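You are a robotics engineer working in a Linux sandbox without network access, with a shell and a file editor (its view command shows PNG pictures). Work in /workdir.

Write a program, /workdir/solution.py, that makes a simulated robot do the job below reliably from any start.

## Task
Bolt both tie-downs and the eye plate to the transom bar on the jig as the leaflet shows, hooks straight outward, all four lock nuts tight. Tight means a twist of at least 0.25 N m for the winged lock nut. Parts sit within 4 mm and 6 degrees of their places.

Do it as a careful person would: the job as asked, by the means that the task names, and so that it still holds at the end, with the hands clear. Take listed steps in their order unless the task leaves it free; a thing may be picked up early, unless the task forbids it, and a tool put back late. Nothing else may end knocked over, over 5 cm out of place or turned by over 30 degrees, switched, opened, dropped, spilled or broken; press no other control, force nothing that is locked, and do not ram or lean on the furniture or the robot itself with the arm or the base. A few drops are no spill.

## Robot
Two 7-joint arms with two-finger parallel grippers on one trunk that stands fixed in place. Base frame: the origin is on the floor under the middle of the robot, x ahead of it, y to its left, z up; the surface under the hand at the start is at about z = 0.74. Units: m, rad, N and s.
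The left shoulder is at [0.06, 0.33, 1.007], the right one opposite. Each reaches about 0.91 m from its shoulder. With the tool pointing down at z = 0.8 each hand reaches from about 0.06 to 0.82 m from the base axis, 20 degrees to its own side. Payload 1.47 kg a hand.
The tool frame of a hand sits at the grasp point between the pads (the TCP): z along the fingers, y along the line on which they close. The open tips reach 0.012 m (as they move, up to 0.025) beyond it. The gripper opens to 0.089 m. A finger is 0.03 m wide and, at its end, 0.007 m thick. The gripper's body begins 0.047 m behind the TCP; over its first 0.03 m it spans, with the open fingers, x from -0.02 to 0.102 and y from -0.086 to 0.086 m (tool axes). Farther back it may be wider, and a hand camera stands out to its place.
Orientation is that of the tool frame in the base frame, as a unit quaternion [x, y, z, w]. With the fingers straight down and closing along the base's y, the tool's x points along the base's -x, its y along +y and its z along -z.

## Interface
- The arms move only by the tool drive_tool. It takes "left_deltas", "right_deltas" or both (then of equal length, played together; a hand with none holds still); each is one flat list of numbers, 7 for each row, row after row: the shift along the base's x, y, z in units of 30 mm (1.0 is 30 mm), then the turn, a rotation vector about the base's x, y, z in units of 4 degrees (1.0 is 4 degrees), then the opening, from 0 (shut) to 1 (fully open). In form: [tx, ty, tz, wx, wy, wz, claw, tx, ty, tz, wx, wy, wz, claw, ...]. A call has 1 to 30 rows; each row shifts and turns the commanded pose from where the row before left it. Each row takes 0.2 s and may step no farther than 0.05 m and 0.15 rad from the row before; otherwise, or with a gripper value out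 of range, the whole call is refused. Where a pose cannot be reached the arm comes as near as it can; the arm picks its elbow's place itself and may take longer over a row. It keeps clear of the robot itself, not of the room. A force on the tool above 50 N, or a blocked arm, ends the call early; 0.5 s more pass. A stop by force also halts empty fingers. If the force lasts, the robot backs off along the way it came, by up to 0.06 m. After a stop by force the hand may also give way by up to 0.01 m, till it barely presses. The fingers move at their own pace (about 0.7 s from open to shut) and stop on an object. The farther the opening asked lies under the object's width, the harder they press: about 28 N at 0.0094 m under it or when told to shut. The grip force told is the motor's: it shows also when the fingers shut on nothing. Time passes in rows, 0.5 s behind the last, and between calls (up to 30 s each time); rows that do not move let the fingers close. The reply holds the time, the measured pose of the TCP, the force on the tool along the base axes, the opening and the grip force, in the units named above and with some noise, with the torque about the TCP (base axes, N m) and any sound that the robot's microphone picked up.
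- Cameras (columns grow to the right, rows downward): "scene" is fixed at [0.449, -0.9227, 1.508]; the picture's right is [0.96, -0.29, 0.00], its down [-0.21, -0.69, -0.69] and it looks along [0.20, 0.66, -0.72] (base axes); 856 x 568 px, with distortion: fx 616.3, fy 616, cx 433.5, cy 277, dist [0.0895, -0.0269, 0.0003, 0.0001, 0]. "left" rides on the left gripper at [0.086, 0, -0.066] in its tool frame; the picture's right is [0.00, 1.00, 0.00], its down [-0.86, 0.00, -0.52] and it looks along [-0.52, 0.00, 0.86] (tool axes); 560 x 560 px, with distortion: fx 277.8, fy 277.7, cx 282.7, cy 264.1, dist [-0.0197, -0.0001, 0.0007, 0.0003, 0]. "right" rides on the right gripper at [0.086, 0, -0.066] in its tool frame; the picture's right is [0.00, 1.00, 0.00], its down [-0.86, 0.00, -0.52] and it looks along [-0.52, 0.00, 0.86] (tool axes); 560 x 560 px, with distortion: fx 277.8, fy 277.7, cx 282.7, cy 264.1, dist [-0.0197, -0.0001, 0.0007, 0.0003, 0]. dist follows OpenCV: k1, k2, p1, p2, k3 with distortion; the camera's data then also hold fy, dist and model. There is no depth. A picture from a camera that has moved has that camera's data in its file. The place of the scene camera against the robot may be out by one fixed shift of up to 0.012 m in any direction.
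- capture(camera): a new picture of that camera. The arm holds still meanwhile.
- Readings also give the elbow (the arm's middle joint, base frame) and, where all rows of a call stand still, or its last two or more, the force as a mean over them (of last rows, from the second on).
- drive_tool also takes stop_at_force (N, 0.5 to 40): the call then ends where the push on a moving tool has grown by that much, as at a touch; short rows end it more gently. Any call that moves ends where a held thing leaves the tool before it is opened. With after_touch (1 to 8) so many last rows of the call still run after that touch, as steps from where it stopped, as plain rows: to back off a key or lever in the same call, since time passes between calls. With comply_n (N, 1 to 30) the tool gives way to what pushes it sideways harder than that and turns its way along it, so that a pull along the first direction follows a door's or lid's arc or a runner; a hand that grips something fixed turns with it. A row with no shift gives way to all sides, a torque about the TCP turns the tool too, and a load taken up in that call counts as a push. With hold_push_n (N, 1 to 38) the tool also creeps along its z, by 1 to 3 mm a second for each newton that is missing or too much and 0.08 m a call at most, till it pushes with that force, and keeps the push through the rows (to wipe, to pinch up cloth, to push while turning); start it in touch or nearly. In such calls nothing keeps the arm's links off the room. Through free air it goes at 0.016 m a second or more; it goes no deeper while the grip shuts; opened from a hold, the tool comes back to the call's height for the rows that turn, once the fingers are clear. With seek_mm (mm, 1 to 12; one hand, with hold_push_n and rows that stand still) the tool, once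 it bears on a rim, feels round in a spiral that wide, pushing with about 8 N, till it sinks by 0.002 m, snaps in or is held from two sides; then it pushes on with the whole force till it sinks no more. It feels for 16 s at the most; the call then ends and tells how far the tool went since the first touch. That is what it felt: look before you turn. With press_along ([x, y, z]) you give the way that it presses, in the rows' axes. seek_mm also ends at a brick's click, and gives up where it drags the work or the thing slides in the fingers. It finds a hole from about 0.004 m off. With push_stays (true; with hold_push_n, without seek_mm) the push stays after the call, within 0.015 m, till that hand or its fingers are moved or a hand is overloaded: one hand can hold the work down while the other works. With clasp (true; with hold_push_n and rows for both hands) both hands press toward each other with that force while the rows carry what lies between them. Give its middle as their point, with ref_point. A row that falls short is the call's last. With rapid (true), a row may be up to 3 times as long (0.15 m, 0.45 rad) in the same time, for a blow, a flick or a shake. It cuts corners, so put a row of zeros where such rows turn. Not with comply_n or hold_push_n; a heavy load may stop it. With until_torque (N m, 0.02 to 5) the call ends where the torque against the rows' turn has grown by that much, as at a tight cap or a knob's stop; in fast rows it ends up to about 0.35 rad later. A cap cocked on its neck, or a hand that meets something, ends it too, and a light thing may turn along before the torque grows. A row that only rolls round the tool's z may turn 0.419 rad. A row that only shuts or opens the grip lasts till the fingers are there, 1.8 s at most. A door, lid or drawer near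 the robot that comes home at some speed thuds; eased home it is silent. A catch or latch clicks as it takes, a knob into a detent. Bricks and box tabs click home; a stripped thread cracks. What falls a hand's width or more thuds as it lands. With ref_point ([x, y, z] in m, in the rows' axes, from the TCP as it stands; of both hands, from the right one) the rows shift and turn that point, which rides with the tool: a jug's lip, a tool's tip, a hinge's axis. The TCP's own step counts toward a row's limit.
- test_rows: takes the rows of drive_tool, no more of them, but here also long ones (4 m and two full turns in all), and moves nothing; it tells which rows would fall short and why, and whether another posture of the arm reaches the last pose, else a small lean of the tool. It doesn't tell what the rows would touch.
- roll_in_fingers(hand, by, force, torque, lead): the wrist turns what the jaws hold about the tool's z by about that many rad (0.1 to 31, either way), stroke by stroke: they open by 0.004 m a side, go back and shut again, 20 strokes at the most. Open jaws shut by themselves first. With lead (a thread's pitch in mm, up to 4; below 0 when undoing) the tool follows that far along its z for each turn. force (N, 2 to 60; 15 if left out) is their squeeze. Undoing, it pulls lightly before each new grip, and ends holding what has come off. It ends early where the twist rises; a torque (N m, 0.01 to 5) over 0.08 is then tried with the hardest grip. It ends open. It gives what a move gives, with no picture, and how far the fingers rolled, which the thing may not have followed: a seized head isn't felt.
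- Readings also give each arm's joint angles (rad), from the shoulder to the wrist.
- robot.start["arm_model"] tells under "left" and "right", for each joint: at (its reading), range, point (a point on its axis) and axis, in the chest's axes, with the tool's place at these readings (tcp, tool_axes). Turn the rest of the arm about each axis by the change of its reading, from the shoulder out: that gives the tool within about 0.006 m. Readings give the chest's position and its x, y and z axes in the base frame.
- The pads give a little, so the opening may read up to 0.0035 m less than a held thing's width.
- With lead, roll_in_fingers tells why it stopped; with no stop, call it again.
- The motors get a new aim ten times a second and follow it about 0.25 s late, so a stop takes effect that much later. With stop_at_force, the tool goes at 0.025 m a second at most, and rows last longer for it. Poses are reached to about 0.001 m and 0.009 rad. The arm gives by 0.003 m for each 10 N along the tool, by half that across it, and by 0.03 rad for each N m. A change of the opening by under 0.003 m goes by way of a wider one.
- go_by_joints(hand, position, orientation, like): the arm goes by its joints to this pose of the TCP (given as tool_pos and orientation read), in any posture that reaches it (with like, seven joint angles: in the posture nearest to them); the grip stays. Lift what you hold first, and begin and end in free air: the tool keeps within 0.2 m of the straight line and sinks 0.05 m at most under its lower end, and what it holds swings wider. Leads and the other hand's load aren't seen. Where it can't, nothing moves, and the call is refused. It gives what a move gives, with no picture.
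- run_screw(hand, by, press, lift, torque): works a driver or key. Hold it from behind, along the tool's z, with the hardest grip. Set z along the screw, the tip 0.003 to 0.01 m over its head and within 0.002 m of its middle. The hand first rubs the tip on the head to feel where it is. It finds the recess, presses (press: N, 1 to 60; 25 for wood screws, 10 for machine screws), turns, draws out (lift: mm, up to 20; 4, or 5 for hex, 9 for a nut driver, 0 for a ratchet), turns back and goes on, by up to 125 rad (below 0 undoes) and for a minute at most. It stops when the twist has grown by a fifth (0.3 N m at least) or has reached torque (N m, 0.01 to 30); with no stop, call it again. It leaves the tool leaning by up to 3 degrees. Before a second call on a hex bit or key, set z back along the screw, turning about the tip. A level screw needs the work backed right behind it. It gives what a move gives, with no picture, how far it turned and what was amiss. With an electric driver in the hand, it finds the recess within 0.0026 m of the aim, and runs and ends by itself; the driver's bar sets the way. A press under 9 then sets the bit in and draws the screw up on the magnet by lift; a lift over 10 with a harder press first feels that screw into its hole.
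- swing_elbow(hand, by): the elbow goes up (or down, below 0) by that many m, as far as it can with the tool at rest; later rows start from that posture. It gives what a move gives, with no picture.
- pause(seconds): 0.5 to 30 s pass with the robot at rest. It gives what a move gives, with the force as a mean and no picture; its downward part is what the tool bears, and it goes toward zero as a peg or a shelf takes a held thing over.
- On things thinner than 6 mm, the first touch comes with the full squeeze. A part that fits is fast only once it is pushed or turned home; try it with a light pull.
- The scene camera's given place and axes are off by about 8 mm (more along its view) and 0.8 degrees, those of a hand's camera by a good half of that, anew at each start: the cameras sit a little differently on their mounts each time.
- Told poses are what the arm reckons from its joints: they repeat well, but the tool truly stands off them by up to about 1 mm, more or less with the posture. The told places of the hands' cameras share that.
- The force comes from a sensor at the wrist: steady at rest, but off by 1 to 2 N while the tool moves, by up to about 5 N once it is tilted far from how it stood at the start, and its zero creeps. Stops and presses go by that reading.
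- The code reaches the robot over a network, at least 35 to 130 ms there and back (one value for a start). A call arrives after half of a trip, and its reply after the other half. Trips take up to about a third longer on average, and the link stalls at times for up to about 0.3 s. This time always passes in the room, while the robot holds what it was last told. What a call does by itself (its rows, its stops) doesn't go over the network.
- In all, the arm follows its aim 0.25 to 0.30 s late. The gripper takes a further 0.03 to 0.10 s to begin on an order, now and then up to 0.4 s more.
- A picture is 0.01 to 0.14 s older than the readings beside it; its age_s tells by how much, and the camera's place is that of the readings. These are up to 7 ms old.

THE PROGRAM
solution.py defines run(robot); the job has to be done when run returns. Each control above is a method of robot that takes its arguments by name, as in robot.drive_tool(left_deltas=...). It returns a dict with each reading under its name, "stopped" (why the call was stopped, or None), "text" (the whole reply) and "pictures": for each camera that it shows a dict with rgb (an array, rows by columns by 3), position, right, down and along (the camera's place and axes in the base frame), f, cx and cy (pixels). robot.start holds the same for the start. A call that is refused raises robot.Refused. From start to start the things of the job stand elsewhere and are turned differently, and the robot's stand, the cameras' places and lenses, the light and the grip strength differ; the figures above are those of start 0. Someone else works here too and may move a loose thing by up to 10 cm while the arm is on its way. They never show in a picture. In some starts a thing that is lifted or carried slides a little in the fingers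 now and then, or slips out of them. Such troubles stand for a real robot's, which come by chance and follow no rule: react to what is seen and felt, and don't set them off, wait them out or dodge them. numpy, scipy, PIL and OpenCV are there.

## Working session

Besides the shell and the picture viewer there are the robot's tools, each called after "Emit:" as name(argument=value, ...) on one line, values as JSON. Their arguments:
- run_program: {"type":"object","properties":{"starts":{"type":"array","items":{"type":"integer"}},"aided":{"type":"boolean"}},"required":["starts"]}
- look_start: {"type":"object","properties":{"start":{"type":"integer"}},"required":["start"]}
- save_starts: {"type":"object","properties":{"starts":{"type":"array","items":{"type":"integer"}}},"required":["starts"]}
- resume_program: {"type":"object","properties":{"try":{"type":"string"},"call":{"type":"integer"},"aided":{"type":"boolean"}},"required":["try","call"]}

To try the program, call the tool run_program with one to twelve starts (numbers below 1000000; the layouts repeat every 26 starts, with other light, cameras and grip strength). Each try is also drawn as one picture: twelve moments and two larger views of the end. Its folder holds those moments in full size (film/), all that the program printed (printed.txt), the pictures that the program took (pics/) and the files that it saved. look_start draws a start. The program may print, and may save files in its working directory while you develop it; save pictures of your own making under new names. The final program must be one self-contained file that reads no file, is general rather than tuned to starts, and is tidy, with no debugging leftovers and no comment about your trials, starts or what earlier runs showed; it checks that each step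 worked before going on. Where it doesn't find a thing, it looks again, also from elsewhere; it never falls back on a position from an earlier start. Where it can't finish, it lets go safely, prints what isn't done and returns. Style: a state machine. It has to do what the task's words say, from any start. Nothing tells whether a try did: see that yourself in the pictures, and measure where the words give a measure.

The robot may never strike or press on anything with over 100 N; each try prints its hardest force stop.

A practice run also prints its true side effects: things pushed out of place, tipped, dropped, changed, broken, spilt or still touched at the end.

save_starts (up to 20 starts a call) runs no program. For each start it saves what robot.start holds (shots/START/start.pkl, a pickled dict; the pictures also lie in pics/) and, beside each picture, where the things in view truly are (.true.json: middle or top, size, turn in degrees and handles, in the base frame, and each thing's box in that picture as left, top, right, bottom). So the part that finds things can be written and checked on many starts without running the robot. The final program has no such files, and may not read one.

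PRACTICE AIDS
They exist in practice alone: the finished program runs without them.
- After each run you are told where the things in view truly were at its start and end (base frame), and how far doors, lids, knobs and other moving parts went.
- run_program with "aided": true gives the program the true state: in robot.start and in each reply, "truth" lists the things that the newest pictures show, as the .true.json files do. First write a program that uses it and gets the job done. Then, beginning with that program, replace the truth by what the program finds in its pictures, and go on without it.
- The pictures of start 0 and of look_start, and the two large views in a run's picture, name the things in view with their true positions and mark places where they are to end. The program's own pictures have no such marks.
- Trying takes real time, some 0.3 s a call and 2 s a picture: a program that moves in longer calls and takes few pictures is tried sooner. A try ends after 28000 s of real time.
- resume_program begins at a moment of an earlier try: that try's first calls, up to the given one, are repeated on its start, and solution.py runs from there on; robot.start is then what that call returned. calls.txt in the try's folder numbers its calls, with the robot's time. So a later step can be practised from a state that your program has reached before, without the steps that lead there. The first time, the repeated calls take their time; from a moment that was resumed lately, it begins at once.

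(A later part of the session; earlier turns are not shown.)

```bash
cd /workdir; cat src/j_job.py | head -300
```

```text
# ---------------------------------------------------------------- the job


class State(Enum):
    SURVEY = auto()
    SEARCH = auto()
    CHOOSE = auto()
    REVIEW = auto()
    APPROACH = auto()
    LOCATE = auto()
    DRAG = auto()
    PICK = auto()
    SET_DOWN = auto()
    ALIGN = auto()
    INSERT = auto()
    CHECK_BOLT = auto()
    STRAIGHTEN = auto()
    CHECK = auto()
    THREAD = auto()
    RUN_DOWN = auto()
    TIGHTEN = auto()
    RECOVER = auto()
    FINISH = auto()
    DONE = auto()


OVERVIEW_YS = {"left": (0.42, 0.17), "right": (-0.55, -0.31, -0.07)}
VANTAGES = ((0.61, 0.41), (0.76, 0.29), (0.66, 0.34), (0.56, 0.29))  # the camera's x, and its height over the bench
LOOKS = (((-70, 10), (0, 31), (70, 10), (145, 5)), ((110, 0), (0, 0), (-110, 0), (-150, 5)))  # swings and tilts
SEARCH_OFFSETS = [0.19 * unit(angle * DEG) for angle in (90, 270, 150, 210, 30, 330)] + [(0, y, 0) for y in (0.4, -0.4)]
NUDGES = [np.zeros(3)] * 2 + [2.2 * MM * unit(angle * DEG) for angle in (0, 180, 60, 240, 300, 120)]
FAINT, FAIR, SURE = 0.3, 0.45, 0.6  # shares of a thing's edges that a picture confirms
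SNUG, TIGHT = 0.15, 0.42  # N m
FEWEST_TURNS, MOST_TURNS = 4.7, 9.0
PATIENCE = 20  # setbacks after which no new carry is begun


class Job:
    """The state machine: each state is a method that returns the next state."""

    def __init__(self, link):
        self.link = link
        self.arms = [Arm(link, "left"), Arm(link, "right")]
        self.bench = Bench()
        self.planner = Planner(self.arms, self.bench)
        self.state = State.SURVEY
        self.plan = Plan()
        self.held = None
        self.fork = None
        self.reviewed = True
        self.unchecked = []
        self.clear_at = 0.0
        self.misses = 0
        self.searches = 0
        self.setbacks = 0
        self.faults = []

    def run(self):
        while self.state is not State.DONE:
            checkpoint(self, self.state.name)  #D
            try:
                self.state = getattr(self, self.state.name.lower())()
            except (Trouble, ValueError, cv2.error) as trouble:
                dbg(traceback.format_exc()[-700:], show=True) if not isinstance(trouble, Trouble) else None  #D
                self.state = self.setback(trouble, State.RECOVER)
        undone = [f"{count} x {kind.name} not mounted" for kind in LEAFLET_ORDER
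                  if (count := len(self.bench.free_seats(kind)))] + self.faults
        print("not done: " + ", ".join(undone) if undone else "done: all parts are mounted and all four nuts are tight")

    def setback(self, reason, remedy):
        """Tells what went wrong. Returns the state that deals with it, unless too much has gone wrong."""
        print(f"{self.state.name.lower()}: {reason}")
        dbg("SETBACK", self.state.name, reason)  #D
        self.setbacks += 1
        if self.state is State.FINISH:
            return State.DONE
        return remedy if self.setbacks <= PATIENCE + 4 else State.FINISH

    @property
    def arm(self):
        return self.plan.arm

    @property
    def thing(self):
        return self.plan.thing

    @property
    def kind(self):
        return self.plan.thing.kind

    def nearest_arm(self, point):
        return min(self.arms, key=lambda arm: apart(arm.shoulder, point) - 0.1 * (arm is self.arm))

    def reach(self, arm, goal):
        """Takes the arm and what it holds to the goal. Returns whether it got there."""
        if self.held and arm is self.arm:
            return travel(arm, goal, Obstacles(self.bench.besides(self.thing)), self.held.carry(self.kind.hull))
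        return travel(arm, goal, Obstacles(self.bench.things))

    def park(self, arm):
        """Takes an arm home, and there back into its plain posture."""
        self.reach(arm, arm.home)
        arm.go_by_joints(arm.home)

    def go(self, arm, goal):
        """Like reach, with the other arm out of the way, and by way of home where the posture hinders."""
        for other in self.arms:
            if other is not arm and apart(other.aim.place, other.home.place) > 0.01:
                self.park(other)
        if arm.askew and not self.held or not self.reach(arm, goal):
            dbg("askew", arm.reading("joint angles"), pz(arm.pose), pz(goal))  #D
            self.park(arm)
            if not self.reach(arm, goal):
                raise Trouble(f"the {arm.side} arm did not get to where it was sent")
        if self.held:
            self.check_hold()

    def check_hold(self):
        self.thing.pose = self.arm.pose @ self.held
        if not self.arm.holds:
            raise Trouble(f"the {self.kind.name} is not in the fingers")

    # ------------------------------------------------------------ finding

    def look(self, arm, pose):
        self.go(arm, pose)
        return arm.picture()

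    def overview(self, arm, x, height):
        """Pictures of the arm's side of the bench."""
        views = [self.look(arm, camera_over(np.array([x, y, TABLE]), 0.0, height)) for y in OVERVIEW_YS[arm.side]]
        self.park(arm)
        return views

    def survey(self):
        """Finds how the cameras sit on their mounts, and where the things are."""
        views = []
        for arm in self.arms:
            arm.go_by_joints(arm.home)
        for arm in self.arms:
            high = self.overview(arm, *VANTAGES[0])
            middle = np.array([0.66, (0.27 + 0.08 * (self.setbacks % 3)) * arm.sign, TABLE])
            low = [self.look(arm, camera_over(middle, heading * DEG, 0.25, tilt * DEG))
                   for heading, tilt in ((0, 35), (80, 0), (0, 0), (-80, 0))]
            arm.mount, agreeing = solve_mount(high + low, middle)
            dbg("mount", arm.mount[:3] / MM, arm.mount[3:] / DEG, agreeing)  #D
            if agreeing < 200:
                return self.setback(f"the {arm.side} camera sees too little of the bench's grain", State.SURVEY)
            views += high
        self.bench.take_stock(views)
        return State.SEARCH

    def search(self):
        """Looks over the bench for what is missing, each time from other places."""
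        for _ in VANTAGES:
            if not self.bench.missing():
                break
            dbg("missing", [kind.name for kind in self.bench.missing()], show=True)  #D
            self.searches += 1
            vantage = VANTAGES[self.searches % len(VANTAGES)]
            self.bench.take_stock([view for arm in self.arms for view in self.overview(arm, *vantage)])
        if missing := self.bench.missing():
            return self.setback("not found: " + ", ".join(kind.name for kind in missing), State.FINISH)
        return State.CHOOSE

    def review(self):
        self.bench.review([view for arm in self.arms for view in self.overview(arm, *VANTAGES[0])])
        self.reviewed = True
        return State.CHOOSE

    def choose(self):
        """Plans the next carry. The bar waits for a look at each bolt, and a need for room for one at the bench."""
        kind = next((kind for kind in LEAFLET_ORDER if self.bench.waiting(kind)), None)
        if kind is None or self.setbacks > PATIENCE or any(thing.shifts > PATIENCE / 2 for thing in self.bench.things):
            return State.FINISH
        self.misses = 0
        if kind is BAR and self.unchecked:
            bolt = self.unchecked.pop()
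            self.plan = Plan(0.0, bolt, self.nearest_arm(bolt.pose.place), None, bolt.pose, bolt.seat)
            return State.CHECK_BOLT
        self.plan = self.planner.next_step(kind)
        if not self.reviewed and (kind is BAR or self.plan.seat is None):
            return State.REVIEW
        if self.plan.thing is None:
            hope = any(thing.shunned for thing in self.bench.things)
            for thing in self.bench.things:
                thing.shunned = ()
            return self.setback(f"no way is left to mount the {kind.name}", State.CHOOSE if hope else State.FINISH)
        self.reviewed = self.reviewed and self.plan.seat is None
        self.unchecked = [bolt for bolt in self.bench.of(BOLT) if bolt.seat is not None]
        dbg("-----", self.kind.name, self.plan.seat, self.arm.side, pz(self.plan.grasp.tool), self.plan.cost, pz(self.plan.goal))  #D
        return State.APPROACH

    def hover_pose(self):
        """The tool's pose above the grasp, with the finger tips clear of the thing."""
        tool = backed(self.thing.pose @ self.plan.grasp.tool, self.plan.grasp.inward)
        return tool + max(0.035, self.thing.hull[:, 2].max() + 0.014 - self.arm.hull(tool)[:, 2].min()) * UP

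    def lookout(self, hover):
        """Where the camera has a good look at the thing: at the hover pose itself if it can."""
        grasp, heading = self.plan.grasp, lean_and_heading(hover.axes)[1]
        if grasp.inward or grasp.tool.axes[2, 0] < -0.1:
            return gaze(self.arm, self.thing.middle, heading, 0.17, 15 * DEG)
        behind = (hover.place - self.thing.middle) @ unit(heading)
        return backed(hover, behind) if behind > 0.03 else hover

    def approach(self):
        """Goes over the thing and makes sure that it is still there."""
        arm, thing, shape = self.arm, self.thing, self.kind.shape
        arm.grip(self.plan.grasp.width + self.plan.grasp.room)
        hover, lookout = self.hover_pose(), None
        if not thing.fallen:
            view = self.look(arm, lookout := self.lookout(hover))
            angle = 0.0 if thing.rack else min(shape.period / 2, max(4 * DEG, 5 * MM / shape.span))
            pose, support = self.bench.pinpoint(view, shape.edges, thing.pose, on_level(6 * MM, angle),
                                                [thing.rack] if thing.rack else [])
            dbg("hover", pz(thing.pose), pz(pose), support, err(self.kind, pose))  #D
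            if support < (FAINT if thing.shunned else FAIR):
                return self.setback(f"the {self.kind.name} is not where it was seen", State.LOCATE)
            thing.pose = pose
        if lookout is not hover:
            self.go(arm, self.hover_pose())
        return State.DRAG if self.plan.grasp.drags else State.PICK

    def look_around(self, offset=(0, 0, 0), looks=LOOKS[0]):
        """Looks from four sides at the bench near the thing's last place. Returns whether it lies there."""
        middle = at_height(self.thing.middle + offset, TABLE)
        arm = self.nearest_arm(middle)
        views = [self.look(arm, gaze(arm, middle, arm.outward(middle) + swing * DEG, 0.25, tilt * DEG))
                 for swing, tilt in looks]
        return self.bench.find_again(self.thing, views, middle, 0.14, self.kind.postures)

    def locate(self):
        """Finds the thing anew, ever farther from its last place. If it has not moved, it will be taken another way."""
        thing, before = self.thing, self.thing.pose
        offsets = [offset for offset in SEARCH_OFFSETS if (np.abs(before.place + offset - BENCH_MIDDLE)[:2] < BENCH_REACH).all()]
        if not (any(self.look_around(looks=looks) for looks in LOOKS) or any(map(self.look_around, offsets))):
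            return self.setback(f"the {self.kind.name} is not to be found", State.FINISH)
        dbg("located", self.kind.name, pz(before), pz(thing.pose), self.kind.postures.index(thing.posture), err(self.kind, thing.pose), show=True)  #D
        if apart(thing.pose.place, before.place) > 4 * MM or np.abs(thing.pose.axes - before.axes).max() > 0.1:
            thing.shunned = ()
        elif self.plan.grasp in thing.posture.grasps:
            thing.shunned, thing.doubts = (*thing.shunned, self.plan.grasp), (*thing.doubts, before.place)
        self.bench.notice_seat(thing)
        return State.CHOOSE

    # ------------------------------------------------------------ taking and leaving

    def drag(self):
        """Hooks the finger tips into two of the bar's holes and slides it along the bench."""
        arm, thing, grasp = self.arm, self.thing, self.plan.grasp
        rim = thing.pose @ grasp.tool + HOOKED * MM * UP
        if lower(arm, rim + 3 * MM * UP, 5, 4 * MM):
            raise Trouble("the fingers met something above the bar")
        arm.move(arm.aim - 0.011 * UP, step=MM, stop_at_force=5)
        dbg("hooked", (arm.pose.place - rim.place) / MM, arm.reading("ft_force"))  #D
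        if arm.pose.place[2] > rim.place[2] - 2.5 * MM:
            raise Trouble("the finger tips did not find the bar's holes")
        pressed = arm.pose.place - (thing.pose @ grasp.tool).place - 4.5 * MM * UP
        arm.move(*(pose @ grasp.tool + pressed for pose in slide_path(thing.pose, self.plan.goal, 4)),
                 step=0.004, stop_at_force=28)
        thing.lay(arm.pose @ grasp.tool.inverse)
        dbg("dragged", pz(thing.pose), pz(self.plan.goal), arm.reading("ft_force"))  #D
        arm.move(arm.aim + 0.03 * UP, step=0.01)
        return State.CHOOSE

    def pick(self):
        arm, thing, grasp = self.arm, self.thing, self.plan.grasp
        tool = thing.pose @ grasp.tool
        if grasp.inward:
            low = tool + 3 * MM * UP
            if arm.move(backed(low, grasp.inward), low, step=5 * MM, stop_at_force=5):
                raise Trouble(f"the fingers met something on their way to the {self.kind.name}")
        if not lower(arm, tool, 5, 4 * MM) and grasp.sink:
            arm.move(arm.aim - grasp.sink * UP, step=0.5 * MM, stop_at_force=3)
        dbg("down", (arm.pose.place - tool.place) / MM)  #D
        if arm.pose.place[2] > tool.place[2] + (4.5 if self.kind.large else 2.5) * MM:
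            raise Trouble(f"the fingers met something on their way down to the {self.kind.name}")
        if grasp.sink:
            arm.grip(grasp.width + 0.5 * MM)
        arm.grip(grasp.width - grasp.squeeze)
        dbg("grip", arm.width / MM, grasp.width / MM, arm.reading("ft_force"), arm.reading("grip_force"))  #D
        if not (arm.holds and grasp.lifted.width - 3.5 * MM < arm.width < grasp.width + 3 * MM):
            raise Trouble(f"the fingers did not close on the {self.kind.name}")
        self.held = grasp.held(thing.pose.inverse @ arm.pose)
        self.clear_at = self.kind.entry + 2 * MM
        if thing.loose:
            self.draw_out()
        arm.move(arm.aim + 0.025 * UP, step=0.005)
        dbg("lifted", arm.width / MM, err(self.kind, arm.pose @ self.held, arm))  #D
        self.check_hold()
        return State.SET_DOWN if self.plan.seat is None else State.ALIGN

    def draw_out(self):
        """Takes the part in hand out from under anything that hangs over it."""
        arm = self.arm
        shift = way_out(arm, self.held.carry(self.kind.hull), Obstacles(self.bench.mounted[1:]),
                        Obstacles(self.bench.besides(self.thing)))
        dbg("way out", shift / MM)  #D
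        if shift.any() and arm.move(arm.aim + 3 * MM * UP, arm.aim + 3 * MM * UP + shift, step=0.005, stop_at_force=12):
```

```bash
cd /workdir; cat src/j_job.py | tail -n +301
```

```text
            raise Trouble(f"the {self.kind.name} is caught under a mounted part")

    def release(self):
        """Lets go and rises until the fingers are clear of the part and of the bolts."""
        arm = self.arm
        self.thing.pose, self.thing.rack, self.held = arm.pose @ self.held, None, None
        arm.grip(arm.width + 7 * MM)
        top = max(self.thing.hull[:, 2].max(), TABLE + BOLT_TOP * MM if self.plan.seat is not None else 0)
        arm.move(arm.aim + max(0.025, top + 0.014 - arm.hull(arm.aim)[:, 2].min()) * UP, step=0.012)

    def set_down(self):
        arm, rest = self.arm, self.plan.goal @ self.held.inverse
        self.go(arm, rest + 0.022 * UP)
        arm.move(rest - 9 * MM * UP, step=2 * MM, stop_at_force=3 + self.kind.weight)
        dbg("set down", pz(arm.pose @ self.held), arm.reading("ft_force"))  #D
        self.release()
        after = State.LOCATE if self.thing.fallen else State.CHOOSE
        self.thing.lay(self.thing.pose)
        return after

    # ------------------------------------------------------------ mounting

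    def beside(self, tool):
        """The poses next to this one from which the camera looks past the fingers at the seat."""
        sideways = at_height(tool.axes[:, 1], 0)
        sideways *= np.sign(sideways @ (self.arm.shoulder - tool.place))
        if self.kind in (BAR, TIE):
            return [tool + sideways * share * (0.06 if self.kind is BAR else 0.042) for share in (1, 1.3, -1)]
        return [backed(tool, 0.035) + sideways * distance for distance in (0, 0.045, -0.045)]

    def sight_in_hand(self, view, play):
        """Corrects where the part sits in the fingers, if the view tells; it may have sunk more than risen."""
        pose, sunk = view.tool @ self.held, 0.55 * play[2] * UP
        pads = Pose(view.tool.place, lean_and_heading(view.tool.axes)[1])
        seen, support = sight(view, view.showing(self.kind.shape.edges, pose), pose - sunk, play, pads - sunk)
        dbg("in hand", (seen.place - pose.place) @ pads.axes / MM, lean_of(seen.axes) / DEG, support)  #D
        if support > (SURE if self.kind.large else FAINT):
            self.held = view.tool.inverse @ seen

    def align(self):
        """Sights the seat and the part in one picture from beside the seat, so that the arm's own errors drop out."""
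        plan, kind, jig = self.plan, self.kind, self.bench.jig
        sightings = [(jig.pose, FAIR)]
        for tool in self.beside(plan.goal @ self.held.inverse + (kind.entry + 0.02) * UP):
            view = self.look(self.arm, tool)
            sightings.append(self.bench.pinpoint(view, seat_marks(kind, plan.seat), jig.pose, on_level(4.5 * MM),
                                                 self.bench.mounted))
            dbg("seat", (sightings[-1][0].place - jig.pose.place) / MM, sightings[-1][1])  #D
            if sightings[-1][1] > 0.5:
                break
        plan.goal.place = max(sightings, key=lambda sighting: sighting[1])[0].carry(kind.seats[plan.seat].place)
        if kind.play:
            self.sight_in_hand(view, kind.play)
        return State.INSERT

    def insert(self):
        """Lowers the part on its seat by feel, and tries a little to the side where it does not go on."""
        arm, plan, kind = self.arm, self.plan, self.kind
        seated = plan.goal @ self.held.inverse
        seated += yawed(lean_and_heading(seated.axes)[1]) @ NUDGES[self.misses]
        drop = max(plan.grasp.lifted.drop, kind.slides)
        arm.move(seated + (self.clear_at + (6 * MM if self.misses > 1 else SLIDE + 4 * MM)) * UP, step=0.012)
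        touched = lower(arm, seated + self.clear_at * UP, 3, 2 * MM, self.held.place)
        dbg("above", touched, ((arm.pose @ self.held).place - plan.goal.place) / MM, err(kind, arm.pose @ self.held, arm))  #D
        height = arm.pose.place[2] - seated.place[2] if touched else np.inf
        passed, jammed = kind.entry - 4 * MM, drop + 16 * MM
        while height == np.inf or drop + 2.5 * MM < height < min(passed, jammed):
            before, way = height, arm.pose.place[2] - seated.place[2] - drop + 2 * MM
            step = 1.5 * MM if height < np.inf else MM + way / 60
            arm.move(arm.aim - way * UP, step=step, stop_at_force=3 + kind.weight / 2)
            height = arm.pose.place[2] - seated.place[2]
            dbg("touch", ((arm.pose @ self.held).place - plan.goal.place) / MM, drop / MM, arm.reading("ft_force"))  #D
            if height > before - MM or kind is NUT:
                break
        self.check_hold()
        if kind is NUT:
            return State.THREAD
        if height > passed and kind is not BOLT:
            return self.missed(height)
        if kind.large:
            self.sight_in_hand(arm.picture(), (2 * MM, MM, 2 * MM, 0, 12 * DEG, 0))
            if height > jammed or lean_of((arm.pose @ self.held).axes) > 3 * DEG:
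                raise Trouble(f"the {kind.name} is caught on a bolt")
        self.release()
        return self.first_check()

    def missed(self, height):
        self.misses, self.clear_at = self.misses + 1, max(self.clear_at, height + 2 * MM)
        dbg("MISS", self.kind.name, height / MM, show=True)  #D
        self.arm.move(self.arm.aim + 8 * MM * UP, step=4 * MM)
        if self.misses == len(NUDGES):
            raise Trouble(f"the {self.kind.name} does not go on")
        return State.ALIGN if self.misses == 1 else State.INSERT

    def first_check(self):
        """What a part that was let go at its seat asks for first: a bolt leans easily until the bar holds it."""
        self.thing.pose, self.misses = self.plan.goal, 0
        return State.CHECK_BOLT if self.kind in (BOLT, WIDE) else State.CHECK

    def confirm(self, kind, pose, slack):
        """How well the camera confirms that a part stands at the pose; it looks from elsewhere too if need be."""
        arm, edges, best = self.arm, kind.shape.top, 0.0
        middle = pose.carry(edges[:, :3].mean(0))
        tools = [gaze(arm, middle, arm.outward(middle) + swing * DEG, 0.175, tilt * DEG)
                 for swing, tilt in ((0, 10), (50, 20), (-50, 0))]
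        for tool in [arm.aim, *tools] if kind.large else tools:
            view = self.look(arm, tool)
            seen, support = self.bench.pinpoint(view, edges, pose, on_level(slack + 0.5 * MM, 3 * DEG * kind.large))
            dbg("check", kind.name, (seen.place - pose.place) / MM, wrap(seen.yaw - pose.yaw) / DEG, support, err(kind, pose))  #D
            if apart(seen.place, pose.place) < slack:
                best = max(best, support)
            if best > SURE:
                break
        return best

    @property
    def socket(self):
        """Where the bolt belongs that is being worked at."""
        return self.bench.seat_pose(BOLT, self.plan.seat)

    def check_bolt(self):
        """Looks whether the bolt's tip stands right above its socket."""
        upright = self.confirm(BOLT, self.socket, 4 * MM) > SURE
        if not upright and self.misses < 2:
            self.misses += 1
            return self.setback("the bolt does not stand upright", State.STRAIGHTEN)
        if self.kind is not BOLT:
            return State.CHECK
        self.thing.seat = self.plan.seat if upright else None
        return State.CHOOSE if upright else self.setback("the bolt is not in its socket", State.LOCATE)

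    def straighten(self):
        """Rights a leaning bolt by shutting the fingers round its shank, from two sides in turn."""
        arm, socket = self.arm, self.socket
        for swing in (45, -45):
            tool = socket @ pinch_at((0, 0, 50), 9.5, arm.outward(socket.place) / DEG + swing, 20, 10).tool
            arm.grip(64 * MM)
            self.go(arm, tool + 0.04 * UP)
            if not lower(arm, tool, 3, 4 * MM):
                for opening in (40, 26, 17, 11.5, 30):
                    arm.grip(opening * MM)
            arm.move(arm.aim + 0.04 * UP, step=0.01)
        return State.CHECK_BOLT

    def check(self):
        """Looks whether the part sits on its seat. In doubt, it makes sure that the part does not lie beside it."""
        support = self.confirm(self.kind, self.plan.goal, 2.5 * MM)
        if support <= SURE:  #D
            dbg("UNCONFIRMED", self.kind.name, support, show=True)  #D
        if support < FAINT or support <= SURE and self.look_around() and not self.bench.notice_seat(self.thing):
            return self.setback(f"the {self.kind.name} is not on its seat", State.LOCATE)
        self.thing.seat = self.plan.seat
        return State.CHOOSE

    def thread(self):
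        """Turns the nut on under a light push, and tries with a light pull whether the thread has caught."""
        arm = self.arm
        for _ in range(2):
            nut = arm.aim @ self.held - 1.5 * MM * UP
            arm.follow([Pose(nut.place, yawed(-angle) @ nut.axes) @ self.held.inverse
                        for angle in np.linspace(0, NUT.twist / 2, 8)])
            dbg("twist", ((arm.pose @ self.held).place - self.plan.goal.place) / MM, arm.reading("ft_force"), arm.twist)  #D
            arm.move(arm.aim - 5 * MM * UP, step=0.7 * MM, stop_at_force=2.5)
        nut = arm.pose @ self.held
        arm.move(arm.aim + 4.5 * MM * UP, step=0.6 * MM, stop_at_force=3)
        rise = (arm.pose @ self.held).place[2] - nut.place[2]
        dbg("pull", (nut.place - self.plan.goal.place) / MM, rise / MM, arm.reading("ft_force"))  #D
        if rise > 1.5 * MM:
            return self.missed(nut.place[2] - self.plan.goal.place[2])
        self.release()
        self.fork = Fork(arm, Pose(at_height((nut.place + self.plan.goal.place) / 2, nut.place[2]), nut.yaw))
        self.misses = 0
        return State.RUN_DOWN

    def run_down(self):
        """One stroke of the fingers on the wings."""
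        fork = self.fork
        if not fork.engage():
            self.misses += 1
            dbg("FORK MISS", show=True)  #D
            if self.misses > 6:
                raise Trouble("the fingers do not come down on the wings")
            fork.wings += 35 * DEG
            return State.RUN_DOWN
        stopped = fork.turn_to(fork.LAST, 0.41 if fork.turns < FEWEST_TURNS else 0.15, until_torque=SNUG)
        dbg("stroke", fork.turns, bool(stopped), fork.twist, fork.zero, self.arm.width / MM, self.arm.reading("ft_force"), fork.lean / DEG)  #D
        if stopped or fork.twist > SNUG:
            return State.TIGHTEN
        if fork.turns < MOST_TURNS:
            return State.RUN_DOWN
        self.fork = None
        self.arm.follow(fork.way_out())
        return self.setback("the nut does not get tight", State.LOCATE)

    def tighten(self):
        """Turns on in small steps until the torque, read at rest, is well over what is asked."""
        arm, fork = self.arm, self.fork
        while fork.twist < TIGHT:
            if fork.heading < -150 * DEG:
                return State.RUN_DOWN
            if stopped := fork.turn_to(fork.heading - 0.1, 0.06, rest=2):
                raise Trouble(f"the fingers were stopped on the nut: {stopped}")
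            dbg("tighten", fork.turns, fork.heading / DEG, fork.twist, arm.width / MM, arm.reading("ft_force"))  #D
        dbg("TIGHT", fork.turns, fork.twist, show=True)  #D
        arm.follow(fork.way_out())
        self.thing.pose = Pose(self.plan.goal.place, fork.outward + fork.wings)
        self.thing.seat, self.fork = self.plan.seat, None
        if fork.turns < FEWEST_TURNS:
            self.faults.append("a wing nut binds before it is down")
        return State.CHOOSE

    # ------------------------------------------------------------ setbacks and the end

    def recover(self):
        """Gets the hand clear. What it still holds is put down for a new grip; what it has lost is looked for."""
        arm, thing, plan = self.arm, self.thing, self.plan
        if thing is None or thing.seat is not None:
            return State.SEARCH if self.bench.things else State.SURVEY
        if self.held:
            thing.pose = arm.pose @ self.held
        if not (self.held and arm.holds):
            self.held = None
            arm.grip(arm.width + 7 * MM)
        arm.move(arm.aim + 0.04 * UP, step=0.01)
        dbg("recover", bool(self.held), pz(thing.pose), err(self.kind, thing.pose, arm), show=True)  #D
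        if self.fork:
            self.fork.engaged, self.misses = False, 0
            return State.RUN_DOWN
        if not self.held:
            at_seat = plan.seat is not None and apart(thing.pose.place, plan.goal.place) < 8 * MM
            return self.first_check() if at_seat and self.kind is not NUT else State.LOCATE
        if thing.fallen:
            return State.SET_DOWN
        plan = self.planner.by_stages(thing, self.bench.besides(thing), self.bench.overhang(thing), plan)
        if plan.thing is None:
            return State.FINISH
        self.plan = plan
        return State.SET_DOWN

    def finish(self):
        """Lowers what is still held until it rests, lets go of it and takes both hands away."""
        if self.held:
            self.arm.move(self.arm.aim - (self.arm.aim.place[2] - TABLE) * UP, step=3 * MM, stop_at_force=4)
            self.release()
        for arm in self.arms:
            self.park(arm)
        return State.DONE


def run(robot):
    Job(Link(robot)).run()
```

```bash
cd /workdir; cat fake.py | head -80; cat build.py; sleep 200; cat /tmp/bash_jobs.1000/12a64911e419/stdout
```

```text
"""offline smoke test of the state machine: fake.py layout [seed]  (seed>0 injects failures)"""
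from dev import *
import random, io, contextlib
import dev; dev.dbg=lambda *a,**k:(print(*a) if 'Error' in str(a[0]) else None); dev.checkpoint=lambda *a: None
dev.traceback=__import__('traceback'); dev.err=lambda *a: ""
class Refused(Exception): pass
class Robot:
    Refused=Refused
    def __init__(s,i,p):
        s.start=pickle.load(open(f'/workdir/shots/{i}/start.pkl','rb')); s.now=dict(s.start); s.p=p; s.n=0
        s.pose={k:Pose(s.start[k+'_tool_pos'],Rotation.from_quat(s.start[k+'_orientation']).as_matrix()) for k in('left','right')}
        s.cam={k:s.pose[k].inverse@told_pose(s.start['pictures'][k]) for k in s.pose}
    def reply(s,stopped=None):
        s.n+=1; r=dict(s.now); r['stopped']=stopped; r['time_s']=s.n
        for k,p in s.pose.items():
            r[k+'_tool_pos']=p.place.tolist(); r[k+'_orientation']=Rotation.from_matrix(p.axes).as_quat().tolist(); r[k+'_joint angles']=[0,0,1.1*(random.random()<s.p),0,0,0.7,0]
            f=s.job.fork; r[k+'_wrist_torque']=(-p.axes[:,2]*(max(0,f.turns-5.8)*8 if f and f.engaged else 0)).tolist()
        s.now=r; return r
    def go_by_joints(s,hand,position,orientation,like): s.pose[hand]=Pose(position,Rotation.from_quat(orientation).as_matrix()); return s.reply()
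    def capture(s,camera):
        r=s.reply(); c=s.pose[camera]@s.cam[camera]
        r['pictures']={camera:dict(s.start['pictures'][camera],position=c.place,right=c.axes[:,0],down=c.axes[:,1],along=c.axes[:,2])}; return r
    def drive_tool(s,**a):
        k='left' if 'left_deltas' in a else 'right'; rows=np.reshape(a[k+'_deltas'],(-1,7)); j=s.job; stop=None
        assert 1<=len(rows)<=30 and (rows[:,6]>=0).all() and (rows[:,6]<=1).all()
        ax=s.pose[k].axes
        for r in rows:
            lim=0.419 if np.linalg.norm(np.cross(r[3:6],ax[:,2]))<0.02*np.linalg.norm(r[3:6]) and np.linalg.norm(r[:3])<0.04 else 0.15
            if np.linalg.norm(r[:3])*.03>.05 or np.linalg.norm(r[3:6])*4*DEG>lim: print('ROW TOO LONG',j.state,r); raise Refused('row')
            ax=turn(r[3:6]*4*DEG)@ax
        if j.state is State.THREAD and rows[0,2]>0 and 'stop_at_force' in a and random.random()>3*s.p: rows=rows[:0]; stop='pull'
        elif random.random()<s.p/4: rows=rows[:len(rows)//2]; stop=random.choice(['force','a thing has left the tool' if j.held else 'blocked'])
        for r in rows: s.pose[k]=Pose(s.pose[k].place+r[:3]*.03,turn(r[3:6]*4*DEG)@s.pose[k].axes)
        w=a[k+'_deltas'][-1]*FULL_OPENING
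        if (j.held or j.state is State.PICK) and j.arm.side==k and not (stop and 'left' in stop): w=max(w,j.plan.grasp.width-MM)
        s.now[k+'_grip_width']=w
        return s.reply(stop)
def trial(i,seed):
    random.seed(seed); R=Robot(i,0.03*(seed>0)); j=R.job=Job(Link(R)); B=j.bench; true=bench(i); seen=set()
    dev.solve_mount=lambda v,m:(np.zeros(6),500)
    def stock(views):
        if not B.things: B.things+=true.things
        for t in true.things:
            if t not in B.things: t.rack=None; t.pose=Pose((0.55,-0.45,TABLE)); B.things.append(t)
    B.take_stock=stock; B.review=lambda v:None
    pin=B.pinpoint
    def pinpoint(view,edges,pose,freedom,landmarks=()):
        if (j.state,j.kind) not in seen: seen.add((j.state,j.kind)); pin(view,edges,pose,freedom,landmarks)
        return pose,(0.9 if random.random()>(20 if j.state in(State.CHECK,State.CHECK_BOLT) else 2)*R.p*(seed%2)+R.p else random.choice([0.1,0.4]))
    B.pinpoint=pinpoint
    fa=B.find_again
    def again(t,views,m,r,po):
        if t.kind not in seen and t.kind.grasps and seed==1: seen.add(t.kind); k=dict(t.__dict__); B.find_again=fa; kr=t.rack and dict(t.rack.__dict__); fa(t,views,m,r,po); B.find_again=again; t.__dict__.update(k); t.rack and t.rack.__dict__.update(kr)
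        if j.state is State.CHECK or random.random()<.1: return False
        if t.rack and random.random()<.3: t.pose=t.rack.pose@t.nook; return True
        if j.state is State.LOCATE and not (t.loose and apart(t.pose.place,j.plan.goal.place)<.03 and j.plan.seat is None and random.random()<.8):
            t.rack=None; t.posture=random.choice(po); O=Obstacles(B.besides(t)+B.overhang(t)); S=B.spots; S=S[(O.gaps(S,.05)>.045)&(S[:,0]<.7)]
            if t.kind is BAR: t.pose=true0[BAR]
            else: t.pose=Pose(random.choice(S),random.uniform(0,7))@t.posture.pose
        return True
    true0={t.kind:t.pose for t in true.things}
    B.find_again=again
    t0=time.time(); j.run(); print('== layout',i,'seed',seed,'calls',R.n,'setbacks',j.setbacks,round(time.time()-t0),'s')
if __name__=='__main__':
    for seed in map(int,sys.argv[2:] or [0]): trial(int(sys.argv[1]),seed)
"""build.py [exp.py] [run call]  -> dev solution.py ;  build.py final"""
import sys,glob,pickle,base64,re
a=sys.argv[1:]
src=''.join(open(f).read().rstrip()+'\n\n\n' for f in sorted(glob.glob('/workdir/src/[a-z]_*.py')))
if a==['final']:
    src='\n'.join(l for l in src.split('\n') if not l.endswith('#D')).rstrip()+'\n'
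else:
    exp=open(a.pop(0)).read() if a and a[0].endswith('.py') else 'def main(job): job.run()\n'
    res=None
    if a:
        d=glob.glob(f'/workdir/runs/{a[0]}*')[0]; S=[s for s in pickle.load(open(d+'/states.pkl','rb')) if s[0]==int(a[1])]
        s=S[int(a[2]) if len(a)>2 else -1]; print('resume',d,s[:2]); res=(s[0],base64.b64encode(s[2]).decode())
    src+=open('/workdir/src/dbg.py').read()+f'\nRESUME={res!r}\n'+exp+'\ndef run(robot): dev_run(robot,main)\n'
compile(src,'solution.py','exec'); open('/workdir/solution.py','w').write(src)
```

```bash
cd /workdir; cat src/e_parts.py
```

```text
# ---------------------------------------------------------------- the parts (sizes in mm)


def hexagon(x, z, across_flats):
    corners = [unit(angle) * across_flats / np.sqrt(3) + [x, 0, z] for angle in np.arange(30, 391, 60) * DEG]
    return np.vstack([stroke(a + 0.15 * (b - a), b + 0.15 * (a - b), 4) for a, b in zip(corners, corners[1:])])


@dataclass(eq=False)
class Grasp:
    """The tool's pose in a part's frame, and the width between the pads there."""
    tool: Pose
    width: float
    room: float
    effort: float
    mounting: float = 0.0
    drags: bool = False
    flush: object = None
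    sink: float = 0.0
    inward: float = 0.0
    squeeze: float = 0.02

    @property
    def lifted(self):
        """What the grasp becomes in the air, where a box in a rolled grasp turns flush with the pads."""
        return self.flush or self

    @cached_property
    def drop(self):
        """How high above a flat seat the part has to be let go, for the fingers to stay clear of that seat."""
        lowest = self.tool.carry([(x, 0, tip_reach(self.width)) for x in (-0.015, 0.015)])[:, 2].min()
        return max(0.0, 1.1 * MM - lowest)

    def held(self, reached):
        """The part's pose in the tool's frame, once the pads have centred it from where the tool reached."""
        miss = self.tool.inverse @ reached
        return (self.lifted.tool @ Pose(miss.place * [1, 0, 1], turn(rotvec(miss.axes) * [0, 1, 0]))).inverse


def pinch(tips, width, heading, tilt, roll=0.0, room=12, effort=0.0, **rest):
    """The grasp that has the middle of the finger tips at tips. A very flat one comes down behind and moves inward."""
    axes = attitude(heading * DEG, tilt * DEG, roll * DEG)
    place = np.array(tips) * MM - axes[:, 2] * tip_reach(width * MM)
    return Grasp(Pose(place, axes), width * MM, room * MM, effort, inward=0.06 * (tilt > 55), **rest)


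def pinch_at(spot, width, heading, tilt, depth, aside=0.0, **rest):
    """The grasp that has the spot depth behind the tips, and aside from the pads' middle toward their low side."""
    axes = attitude(heading * DEG, tilt * DEG)
    return pinch(np.array(spot) + depth * axes[:, 2] + aside * axes[:, 0], width, heading, tilt, **rest)


def pinch_shallow(z, width, heading, tilt, **rest):
    """A grasp on a part's upright axis at the height z, with the finger tips reaching little beyond."""
    return pinch_at((0, 0, z), width, heading, tilt, 3.5, np.clip(tilt / 2.2, -9.3, 9.3), **rest)


def pinch_low(spot, width, heading, tilt, depth=7.0, roll=0.0, **rest):
    """A grasp with the finger tips' low corner that deep under the spot, or else down to a touch on the level below."""
    axes, floor = attitude(heading * DEG, tilt * DEG, roll * DEG), 1.2 + (width / 2 + 10) * np.sin(abs(roll) * DEG)
    low = max(floor, spot[2] - depth)
    behind = max(0.3 / np.tan(abs(tilt) * DEG), (spot[2] - low) * np.tan((45 - abs(tilt)) * DEG))
    tips = at_height(spot, low) + np.sign(tilt) * (15 * axes[:, 0] - behind * unit(heading * DEG))
    return pinch(tips, width, heading, tilt, roll, sink=3.5 * MM * (low < floor + 1), **rest)


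def pinch_across(x, width, top, low, heading, tilt, roll, **rest):
    """A grasp across a box that lies along x. Rolled, it holds between one side and the far upper edge."""
    flush = pinch_across(x, width, top, low + 0.95 * abs(roll), heading, tilt, 0, **rest) if roll else None
    low += 15 * np.sin(tilt * DEG) + 10 * np.sin(abs(roll) * DEG)
    span = width * np.cos(roll * DEG) + (top - low) * np.sin(abs(roll) * DEG)
    way = np.sign(roll * np.cos(heading * DEG))
    tips = (x, way * (span * np.cos(roll * DEG) - width) / 2, low + span / 2 * np.sin(abs(roll) * DEG))
    return pinch(tips, span, heading, tilt, roll, flush=flush, **rest)


@dataclass(eq=False)
class Posture:
    """A way to lie on something level: the thing's pose over that level, how it then looks and how it may be taken."""
    pose: Pose
    shape: Shape
    grasps: list


@dataclass(eq=False)
class Kind:
    """A sort of thing: how it looks, what room it takes, how it may be held and where it belongs on the jig.

    Its play is how far it may be off in the fingers, if the camera can tell that. Let go at a lean under steady, it
    comes to stand upright.
    """
    name: str
    shape: Shape
    blocks: list
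    grasps: list = ()
    seats: list = ()
    turns: int = 1
    entry: float = 0.0
    weight: float = 0.0
    twist: float = 0.0
    slides: float = 0.0
    play: tuple = None
    steady: float = 20 * DEG

    def __post_init__(self):
        self.hull = np.vstack([fill(*bounds, 9 * MM) for bounds in self.blocks])
        self.large = self.shape.span > 0.03
        self.upright = Posture(Pose((0, 0, 0)), self.shape, self.grasps)
        self.postures = [self.upright]

    def may_lie(self, shape, leans, width=0.0, waists=(), squeeze=8 * MM):
        """Adds postures, given as turns about z, x and y in degrees.

        With waists it is then taken across its width: each gives a height on its axis, the tips' depth and a roll.
        """
        for angles in leans:
            axes = Rotation.from_euler("zxy", angles, degrees=True).as_matrix()
            pose = Pose(-at_height(axes @ shape.edges[:, :3].mean(0), (self.hull @ axes[2]).min()), axes)
            grasps = [pinch_low(pose.carry(z * MM * UP) / MM, width, heading + 90 * bool(angles[1]), tilt, depth, roll,
                                room=room, effort=rank + 8 / room + 2 * (tilt > 55), squeeze=squeeze)
                      for rank, (z, depth, roll) in enumerate(waists)
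                      for heading, tilt, room in product((0, 180), (-30, -20, -10, 10, 20, 30, 40, 50, 60), (14, 6))]
            grasps = [replace(grasp, tool=pose.inverse @ grasp.tool) for grasp in grasps]
            usual = [grasp for grasp in self.grasps if not grasp.flush and axes[2] @ grasp.tool.axes[:, 2] < -0.6]
            self.postures.append(Posture(pose, shape, grasps or usual))


def seats_at(xs, z, yaws=(0, 0, 0, 0)):
    return [Pose(np.array([x, 0, z]) * MM, yaw) for x, yaw in zip(xs, yaws)]


def washer(name, radius, z, slides=0.0):
    headings = range(0, 360, 10)
    grasps = [pinch_shallow(1, 2 * radius, heading, tilt, room=9, effort=abs(tilt - 20) / 20, squeeze=5.5 * MM)
              for heading in headings for tilt in (0, 10, 20, 30, 40)]
    grasps += [pinch_low((0, 0, 1), 2 * radius, heading, tilt, room=7, effort=abs(abs(tilt) - 20) / 8, squeeze=LIGHT,
                         mounting=0 if 0 < tilt < 55 else np.inf)
               for heading in headings for tilt in (-20, 10, 20, 35, 60)]
    kind = Kind(name, Shape([ring(0, 2, radius, 32), ring(0, 1.9, 5.85, 16)], 0.0, 0.7),
                [block(0.9 * radius, 0.9 * radius, (0, 2))], grasps, seats_at(HOLES, z), 36, (BOLT_TOP - z) * MM,
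                slides=slides, play=on_level(4 * MM), steady=45 * DEG)
    kind.may_lie(kind.shape, [(0, 0, lean) for lean in (20, 38, 56)], 2 * radius,
                 [(1, 7, 0), (1, 3.5, 0), (1, 2, 0)], LIGHT)
    return kind


def rack(name, length, width, top, rings, pitch, peg_top, least):
    edges = [frame(length, width, top)] + [ring(x, *rings) for x in row_of_four(pitch)]
    pegs = [block((x - 5, x + 5), 5, (0, peg_top)) for x in row_of_four(pitch)]
    return Kind(name, Shape(edges, np.pi, least), [block(length / 2, width / 2, (0, top))] + pegs)


def pivoting(pitch, yaw):
    """The play of a large part: it may slide and pivot between the pads."""
    return 4 * MM, 1.5 * MM, 9 * MM, 0, pitch * DEG, yaw * DEG


LIGHT = 3.2 * MM  # a squeeze under which the pads do not ride over a washer's rim
HOLES = np.array([-120.0, -48.0, 48.0, 120.0])
HOOKED = 9  # how deep the finger tips go into the bar's holes
BOSS_TOP, BOLT_FOOT, BOLT_TOP, BAR_FOOT, BAR_TOP = 18.8, 13.6, 76.8, 21.8, 59.8

JIG = Kind("jig", Shape([frame(338, 58, 7.5)] + [ring(x, BOSS_TOP, 13.3) for x in HOLES], np.pi, 0.6),
           [block(169, 29, (0, 7.5))] + [block((x - 13, x + 13), 13, (0, BOSS_TOP)) for x in HOLES])
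BOLT_RACK = rack("bolt rack", 171, 41, 10.5, (10.5, 9.6), 42, 10.5, 0.55)
WIDE_RACK = rack("rack of wide washers", 197, 38, 6, (21, 16), 50, 25, 0.68)
GOLD_RACK = rack("rack of gold washers", 167, 38, 6, (21, 12), 43, 25, 0.64)

BOLT = Kind("bolt", Shape([hexagon(0, 6, 14.3), ring(0, 63, 3.5, 16)], np.pi / 3, 0.5),
            [block(8, 8, (0, 6)), block(4.75, 4.75, (0, 63))],
            [pinch_at((0, 0, 48), 9.5, heading, tilt, 12, effort=abs(tilt - 20) / 20)
             for heading in range(0, 360, 10) for tilt in (0, 10, 20, 30, 40)],
            seats_at(HOLES, BOLT_FOOT), 6, (BOSS_TOP - BOLT_FOOT) * MM, steady=8 * DEG)
SHANK = np.vstack([stroke((-3, y, 9), (-3, y, 39), 8) for y in (-1.2, 0, 1.2)])
BOLT.may_lie(Shape([stroke((-2, y, 9), (-2, y, 40), 9) for y in (-3.3, 3.3)]
                   + [stroke((-2, y, 44), (-2, y, 58), 3) for y in (-4.4, 4.4)]
                   + [ring(0, *band, (135, 225)) for band in ((0, 7.5, 6), (6, 7.5, 4), (41.5, 4.75, 4))], 0, 0.45,
                   [(SHANK, stroke((0, y, 12), (0, y, 39), 8), 0.06) for y in (-8, 8)]
                   + [(SHANK, stroke((-3, 0, 45), (-3, 0, 59), 8), 0.12),
                      (stroke((-7, -3, 3), (-7, 3, 3), 5), stroke((0, -4, -8), (0, 4, -8), 5), 0.0)]),
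             [(0, 0, lean) for lean in (82, 93, 104)], 9.5, [(36, 7, 0), (50, 7, 0), (36, 3, 0), (54, 3, 0), (22, 3, 0)])
WIDE = washer("wide washer", 16, BAR_FOOT - 2, slides=25 * MM)
GOLD = washer("gold washer", 12, BAR_TOP + 3)
BAR = Kind("bar", Shape([frame(520, 50, 38)] + [ring(x, 38, 5.4, 12) for x in HOLES], np.pi, 0.6),
           [block(260, 25, (0, 38))],
           [pinch_across(14 * np.tan(tilt * DEG) * np.cos(heading * DEG), 50, 38, 6, heading, tilt, roll, room=16,
                         effort=abs(roll) / 4 + tilt / 30, mounting=(roll / 3.5) ** 2)
            for heading in (0, 180) for tilt in (0, 10, 20, 28, 35) for roll in (0, -6, 6, -11, 11, -15, 15)]
           + [pinch_at(((a + b) / 2, 0, 38 - HOOKED), opening, heading, 45, 0, 15, room=0, effort=5, mounting=np.inf, drags=True)
              for a, b, opening in zip(HOLES, HOLES[1:], (65, 88.8, 65)) for heading in (90, 270)],
           seats_at([0], BAR_FOOT), 2, (BOLT_TOP - BAR_FOOT) * MM, weight=6.0, play=pivoting(1.5, 0.3))
EYE = Kind("eye plate", Shape([frame(132, 40, 3, 9)] + [ring(x, 3, 5.4, 12) for x in HOLES[1:3]], np.pi, 0.7),
           [block(66, 20, (0, 3)), block(3.5, 18, (0, 41))],
           [pinch_at((0, 0, 28), 7, heading, tilt, 14, room=16, effort=abs(tilt - 20) / 20)
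            for heading in (90, 270) for tilt in (0, 10, 20, 30, 40, 50)]
           + [pinch_at((0, 0, 20), 36, heading, tilt, 8, effort=tilt / 20, mounting=np.inf)
              for heading in (0, 180) for tilt in (0, 15, 30, 40, 50)],
           seats_at([0], BAR_TOP), 2, (BOLT_TOP - BAR_TOP) * MM, weight=1.6, play=pivoting(5, 0.5))
EYE.may_lie(Shape([EYE.shape.edges], 0, 0.55), [(0, 18, 0)] + [(0, roll, pitch) for roll in (-15, 0, 15) for pitch in (11, 25)])
STRAP = np.vstack([stroke((72, y, 40), (98, y, 40), 5) for y in (-8, 0, 8)])
TIE = Kind("tie-down",
           Shape([stroke((-18, -16, 3), (-18, 16, 3), 10), ring(0, 3, 5.4, 14)]
                 + [stroke((-12, y, 3), (36, y, 3), 14) for y in (-22, 22)], 2 * np.pi, 0.7,
                 [(ring(8, 3, 16), STRAP, 0.38), (ring(30, 0, 60), STRAP, 0.16)]),
           [block((-18, 48), 22, (0, 3)), block((48, 139), 28, (0, 30)), block((57, 130), 28, (0, 41)),
            block((66, 117), 28, (0, 53)), block((110, 146), 22, (30, 62)), block((139, 198), 20, (0, 20))],
           [pinch_across(93 + 10 * np.tan(tilt * DEG) * np.cos(heading * DEG), 56, 50, 10 - abs(roll) / 6, heading, tilt,
                         roll, room=14, effort=abs(roll) / 6 + tilt / 30,
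                         mounting=0 if heading == 180 and roll == 0 else np.inf)
            for heading in (0, 180) for tilt in (0, 10, 20, 30, 40) for roll in (0, -8, 8, -15, 15, -22, 22, -28, 28)],
           seats_at(HOLES[[0, 3]], BAR_TOP, (np.pi, 0)), 1, (BOLT_TOP - BAR_TOP) * MM, weight=2.4,
           play=pivoting(4, 0.7))
TIE.may_lie(TIE.shape, [(0, 0, -9), (0, 0, 9), (0, -15, 0), (0, 15, 0)])
NUT = Kind("wing nut",
           Shape([ring(0, 12, 8.5, 16), ring(0, 12, 6.7, 12)]
                 + [stroke((s * 14, y, 22), (s * 21, y, 22), 4) for s in (-1, 1) for y in (-2.15, 2.15)], np.pi, 0.5,
                 [(ring(0, 12, 7.6), ring(0, 12, 2), 0.15)]),
           [block(8.5, 8.5, (0, 12)), block(23, 2.2, (7, 22))],
           [pinch_shallow(8, 17, heading + skew, tilt, room=14, effort=abs(tilt) / 15 + abs(skew) / 20,
                          mounting=0 if 0 <= tilt <= 20 else np.inf)
            for heading in (0, 180) for skew in (0, -18, 18) for tilt in (-28, -15, 0, 10, 20, 30, 45, 60)]
           + [pinch_at((0, 0, 18), 46, heading, tilt, 8, effort=2 + abs(tilt) / 15, mounting=np.inf)
              for heading in (90, 270) for tilt in (-28, -15, 0, 15, 30, 45, 60)],
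           seats_at(HOLES, BAR_TOP + 5), 36, (BOLT_TOP - BAR_TOP - 5) * MM, twist=80 * DEG, steady=33 * DEG)
WINGS = [outline([(s * x, 2.15, z) for x, z in ((9, 2), (19.7, 6.7), (23.5, 13.5), (21.5, 21.6), (15.5, 21.6), (9, 11))])
         for s in (-1, 1)]
WING_TIPS = [(14, 9, 0), (14, 9, -9), (14, 9, 9)]
NUT_FOOT = [ring(0, 0, 8.5, 16), ring(0, 0, 4.7, 10)]
BLADES = [(stroke((s * 15, 2.15, 8), (s * 19, 2.15, 19), 5), stroke((s * 27, 0, 8), (s * 27, 0, 22), 5), 0.11) for s in (-1, 1)]
NUT.may_lie(Shape(WINGS + [ring(0, z, 8.5, 6, (30, 150)) for z in (0, 12)], 0, 0.42, BLADES),
            [(-16, 90, 0), (16, 90, 0)], 46, WING_TIPS)
NUT.may_lie(Shape(WINGS + NUT_FOOT, 0, 0.42, BLADES), [(0, 123, 0)], 46, WING_TIPS)
NUT.may_lie(Shape(NUT_FOOT + [stroke((s * 11, y, 3), (s * 20, y, 7), 4) for s in (-1, 1) for y in (-2.15, 2.15)], 0, 0.55),
            [(0, 180, 0)], 46, WING_TIPS)


def seat_marks(kind, seat):
    """The edges, in the jig's frame, of what a part has to meet: a socket's boss, or the tips of bolts."""
    if kind is BOLT:
        return ring(HOLES[seat], BOSS_TOP, 13.3, 32)
    xs = {BAR: HOLES, EYE: HOLES[1:3]}.get(kind, [kind.seats[seat].place[0] / MM])
    return np.vstack([ring(x, BOLT_TOP, 3.4, 16) for x in xs])


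STOCK = ((BOLT_RACK, BOLT, 42, 6), (WIDE_RACK, WIDE, 50, 19), (GOLD_RACK, GOLD, 43, 19))
LEAFLET_ORDER = (BOLT, WIDE, BAR, EYE, TIE, GOLD, NUT)
```

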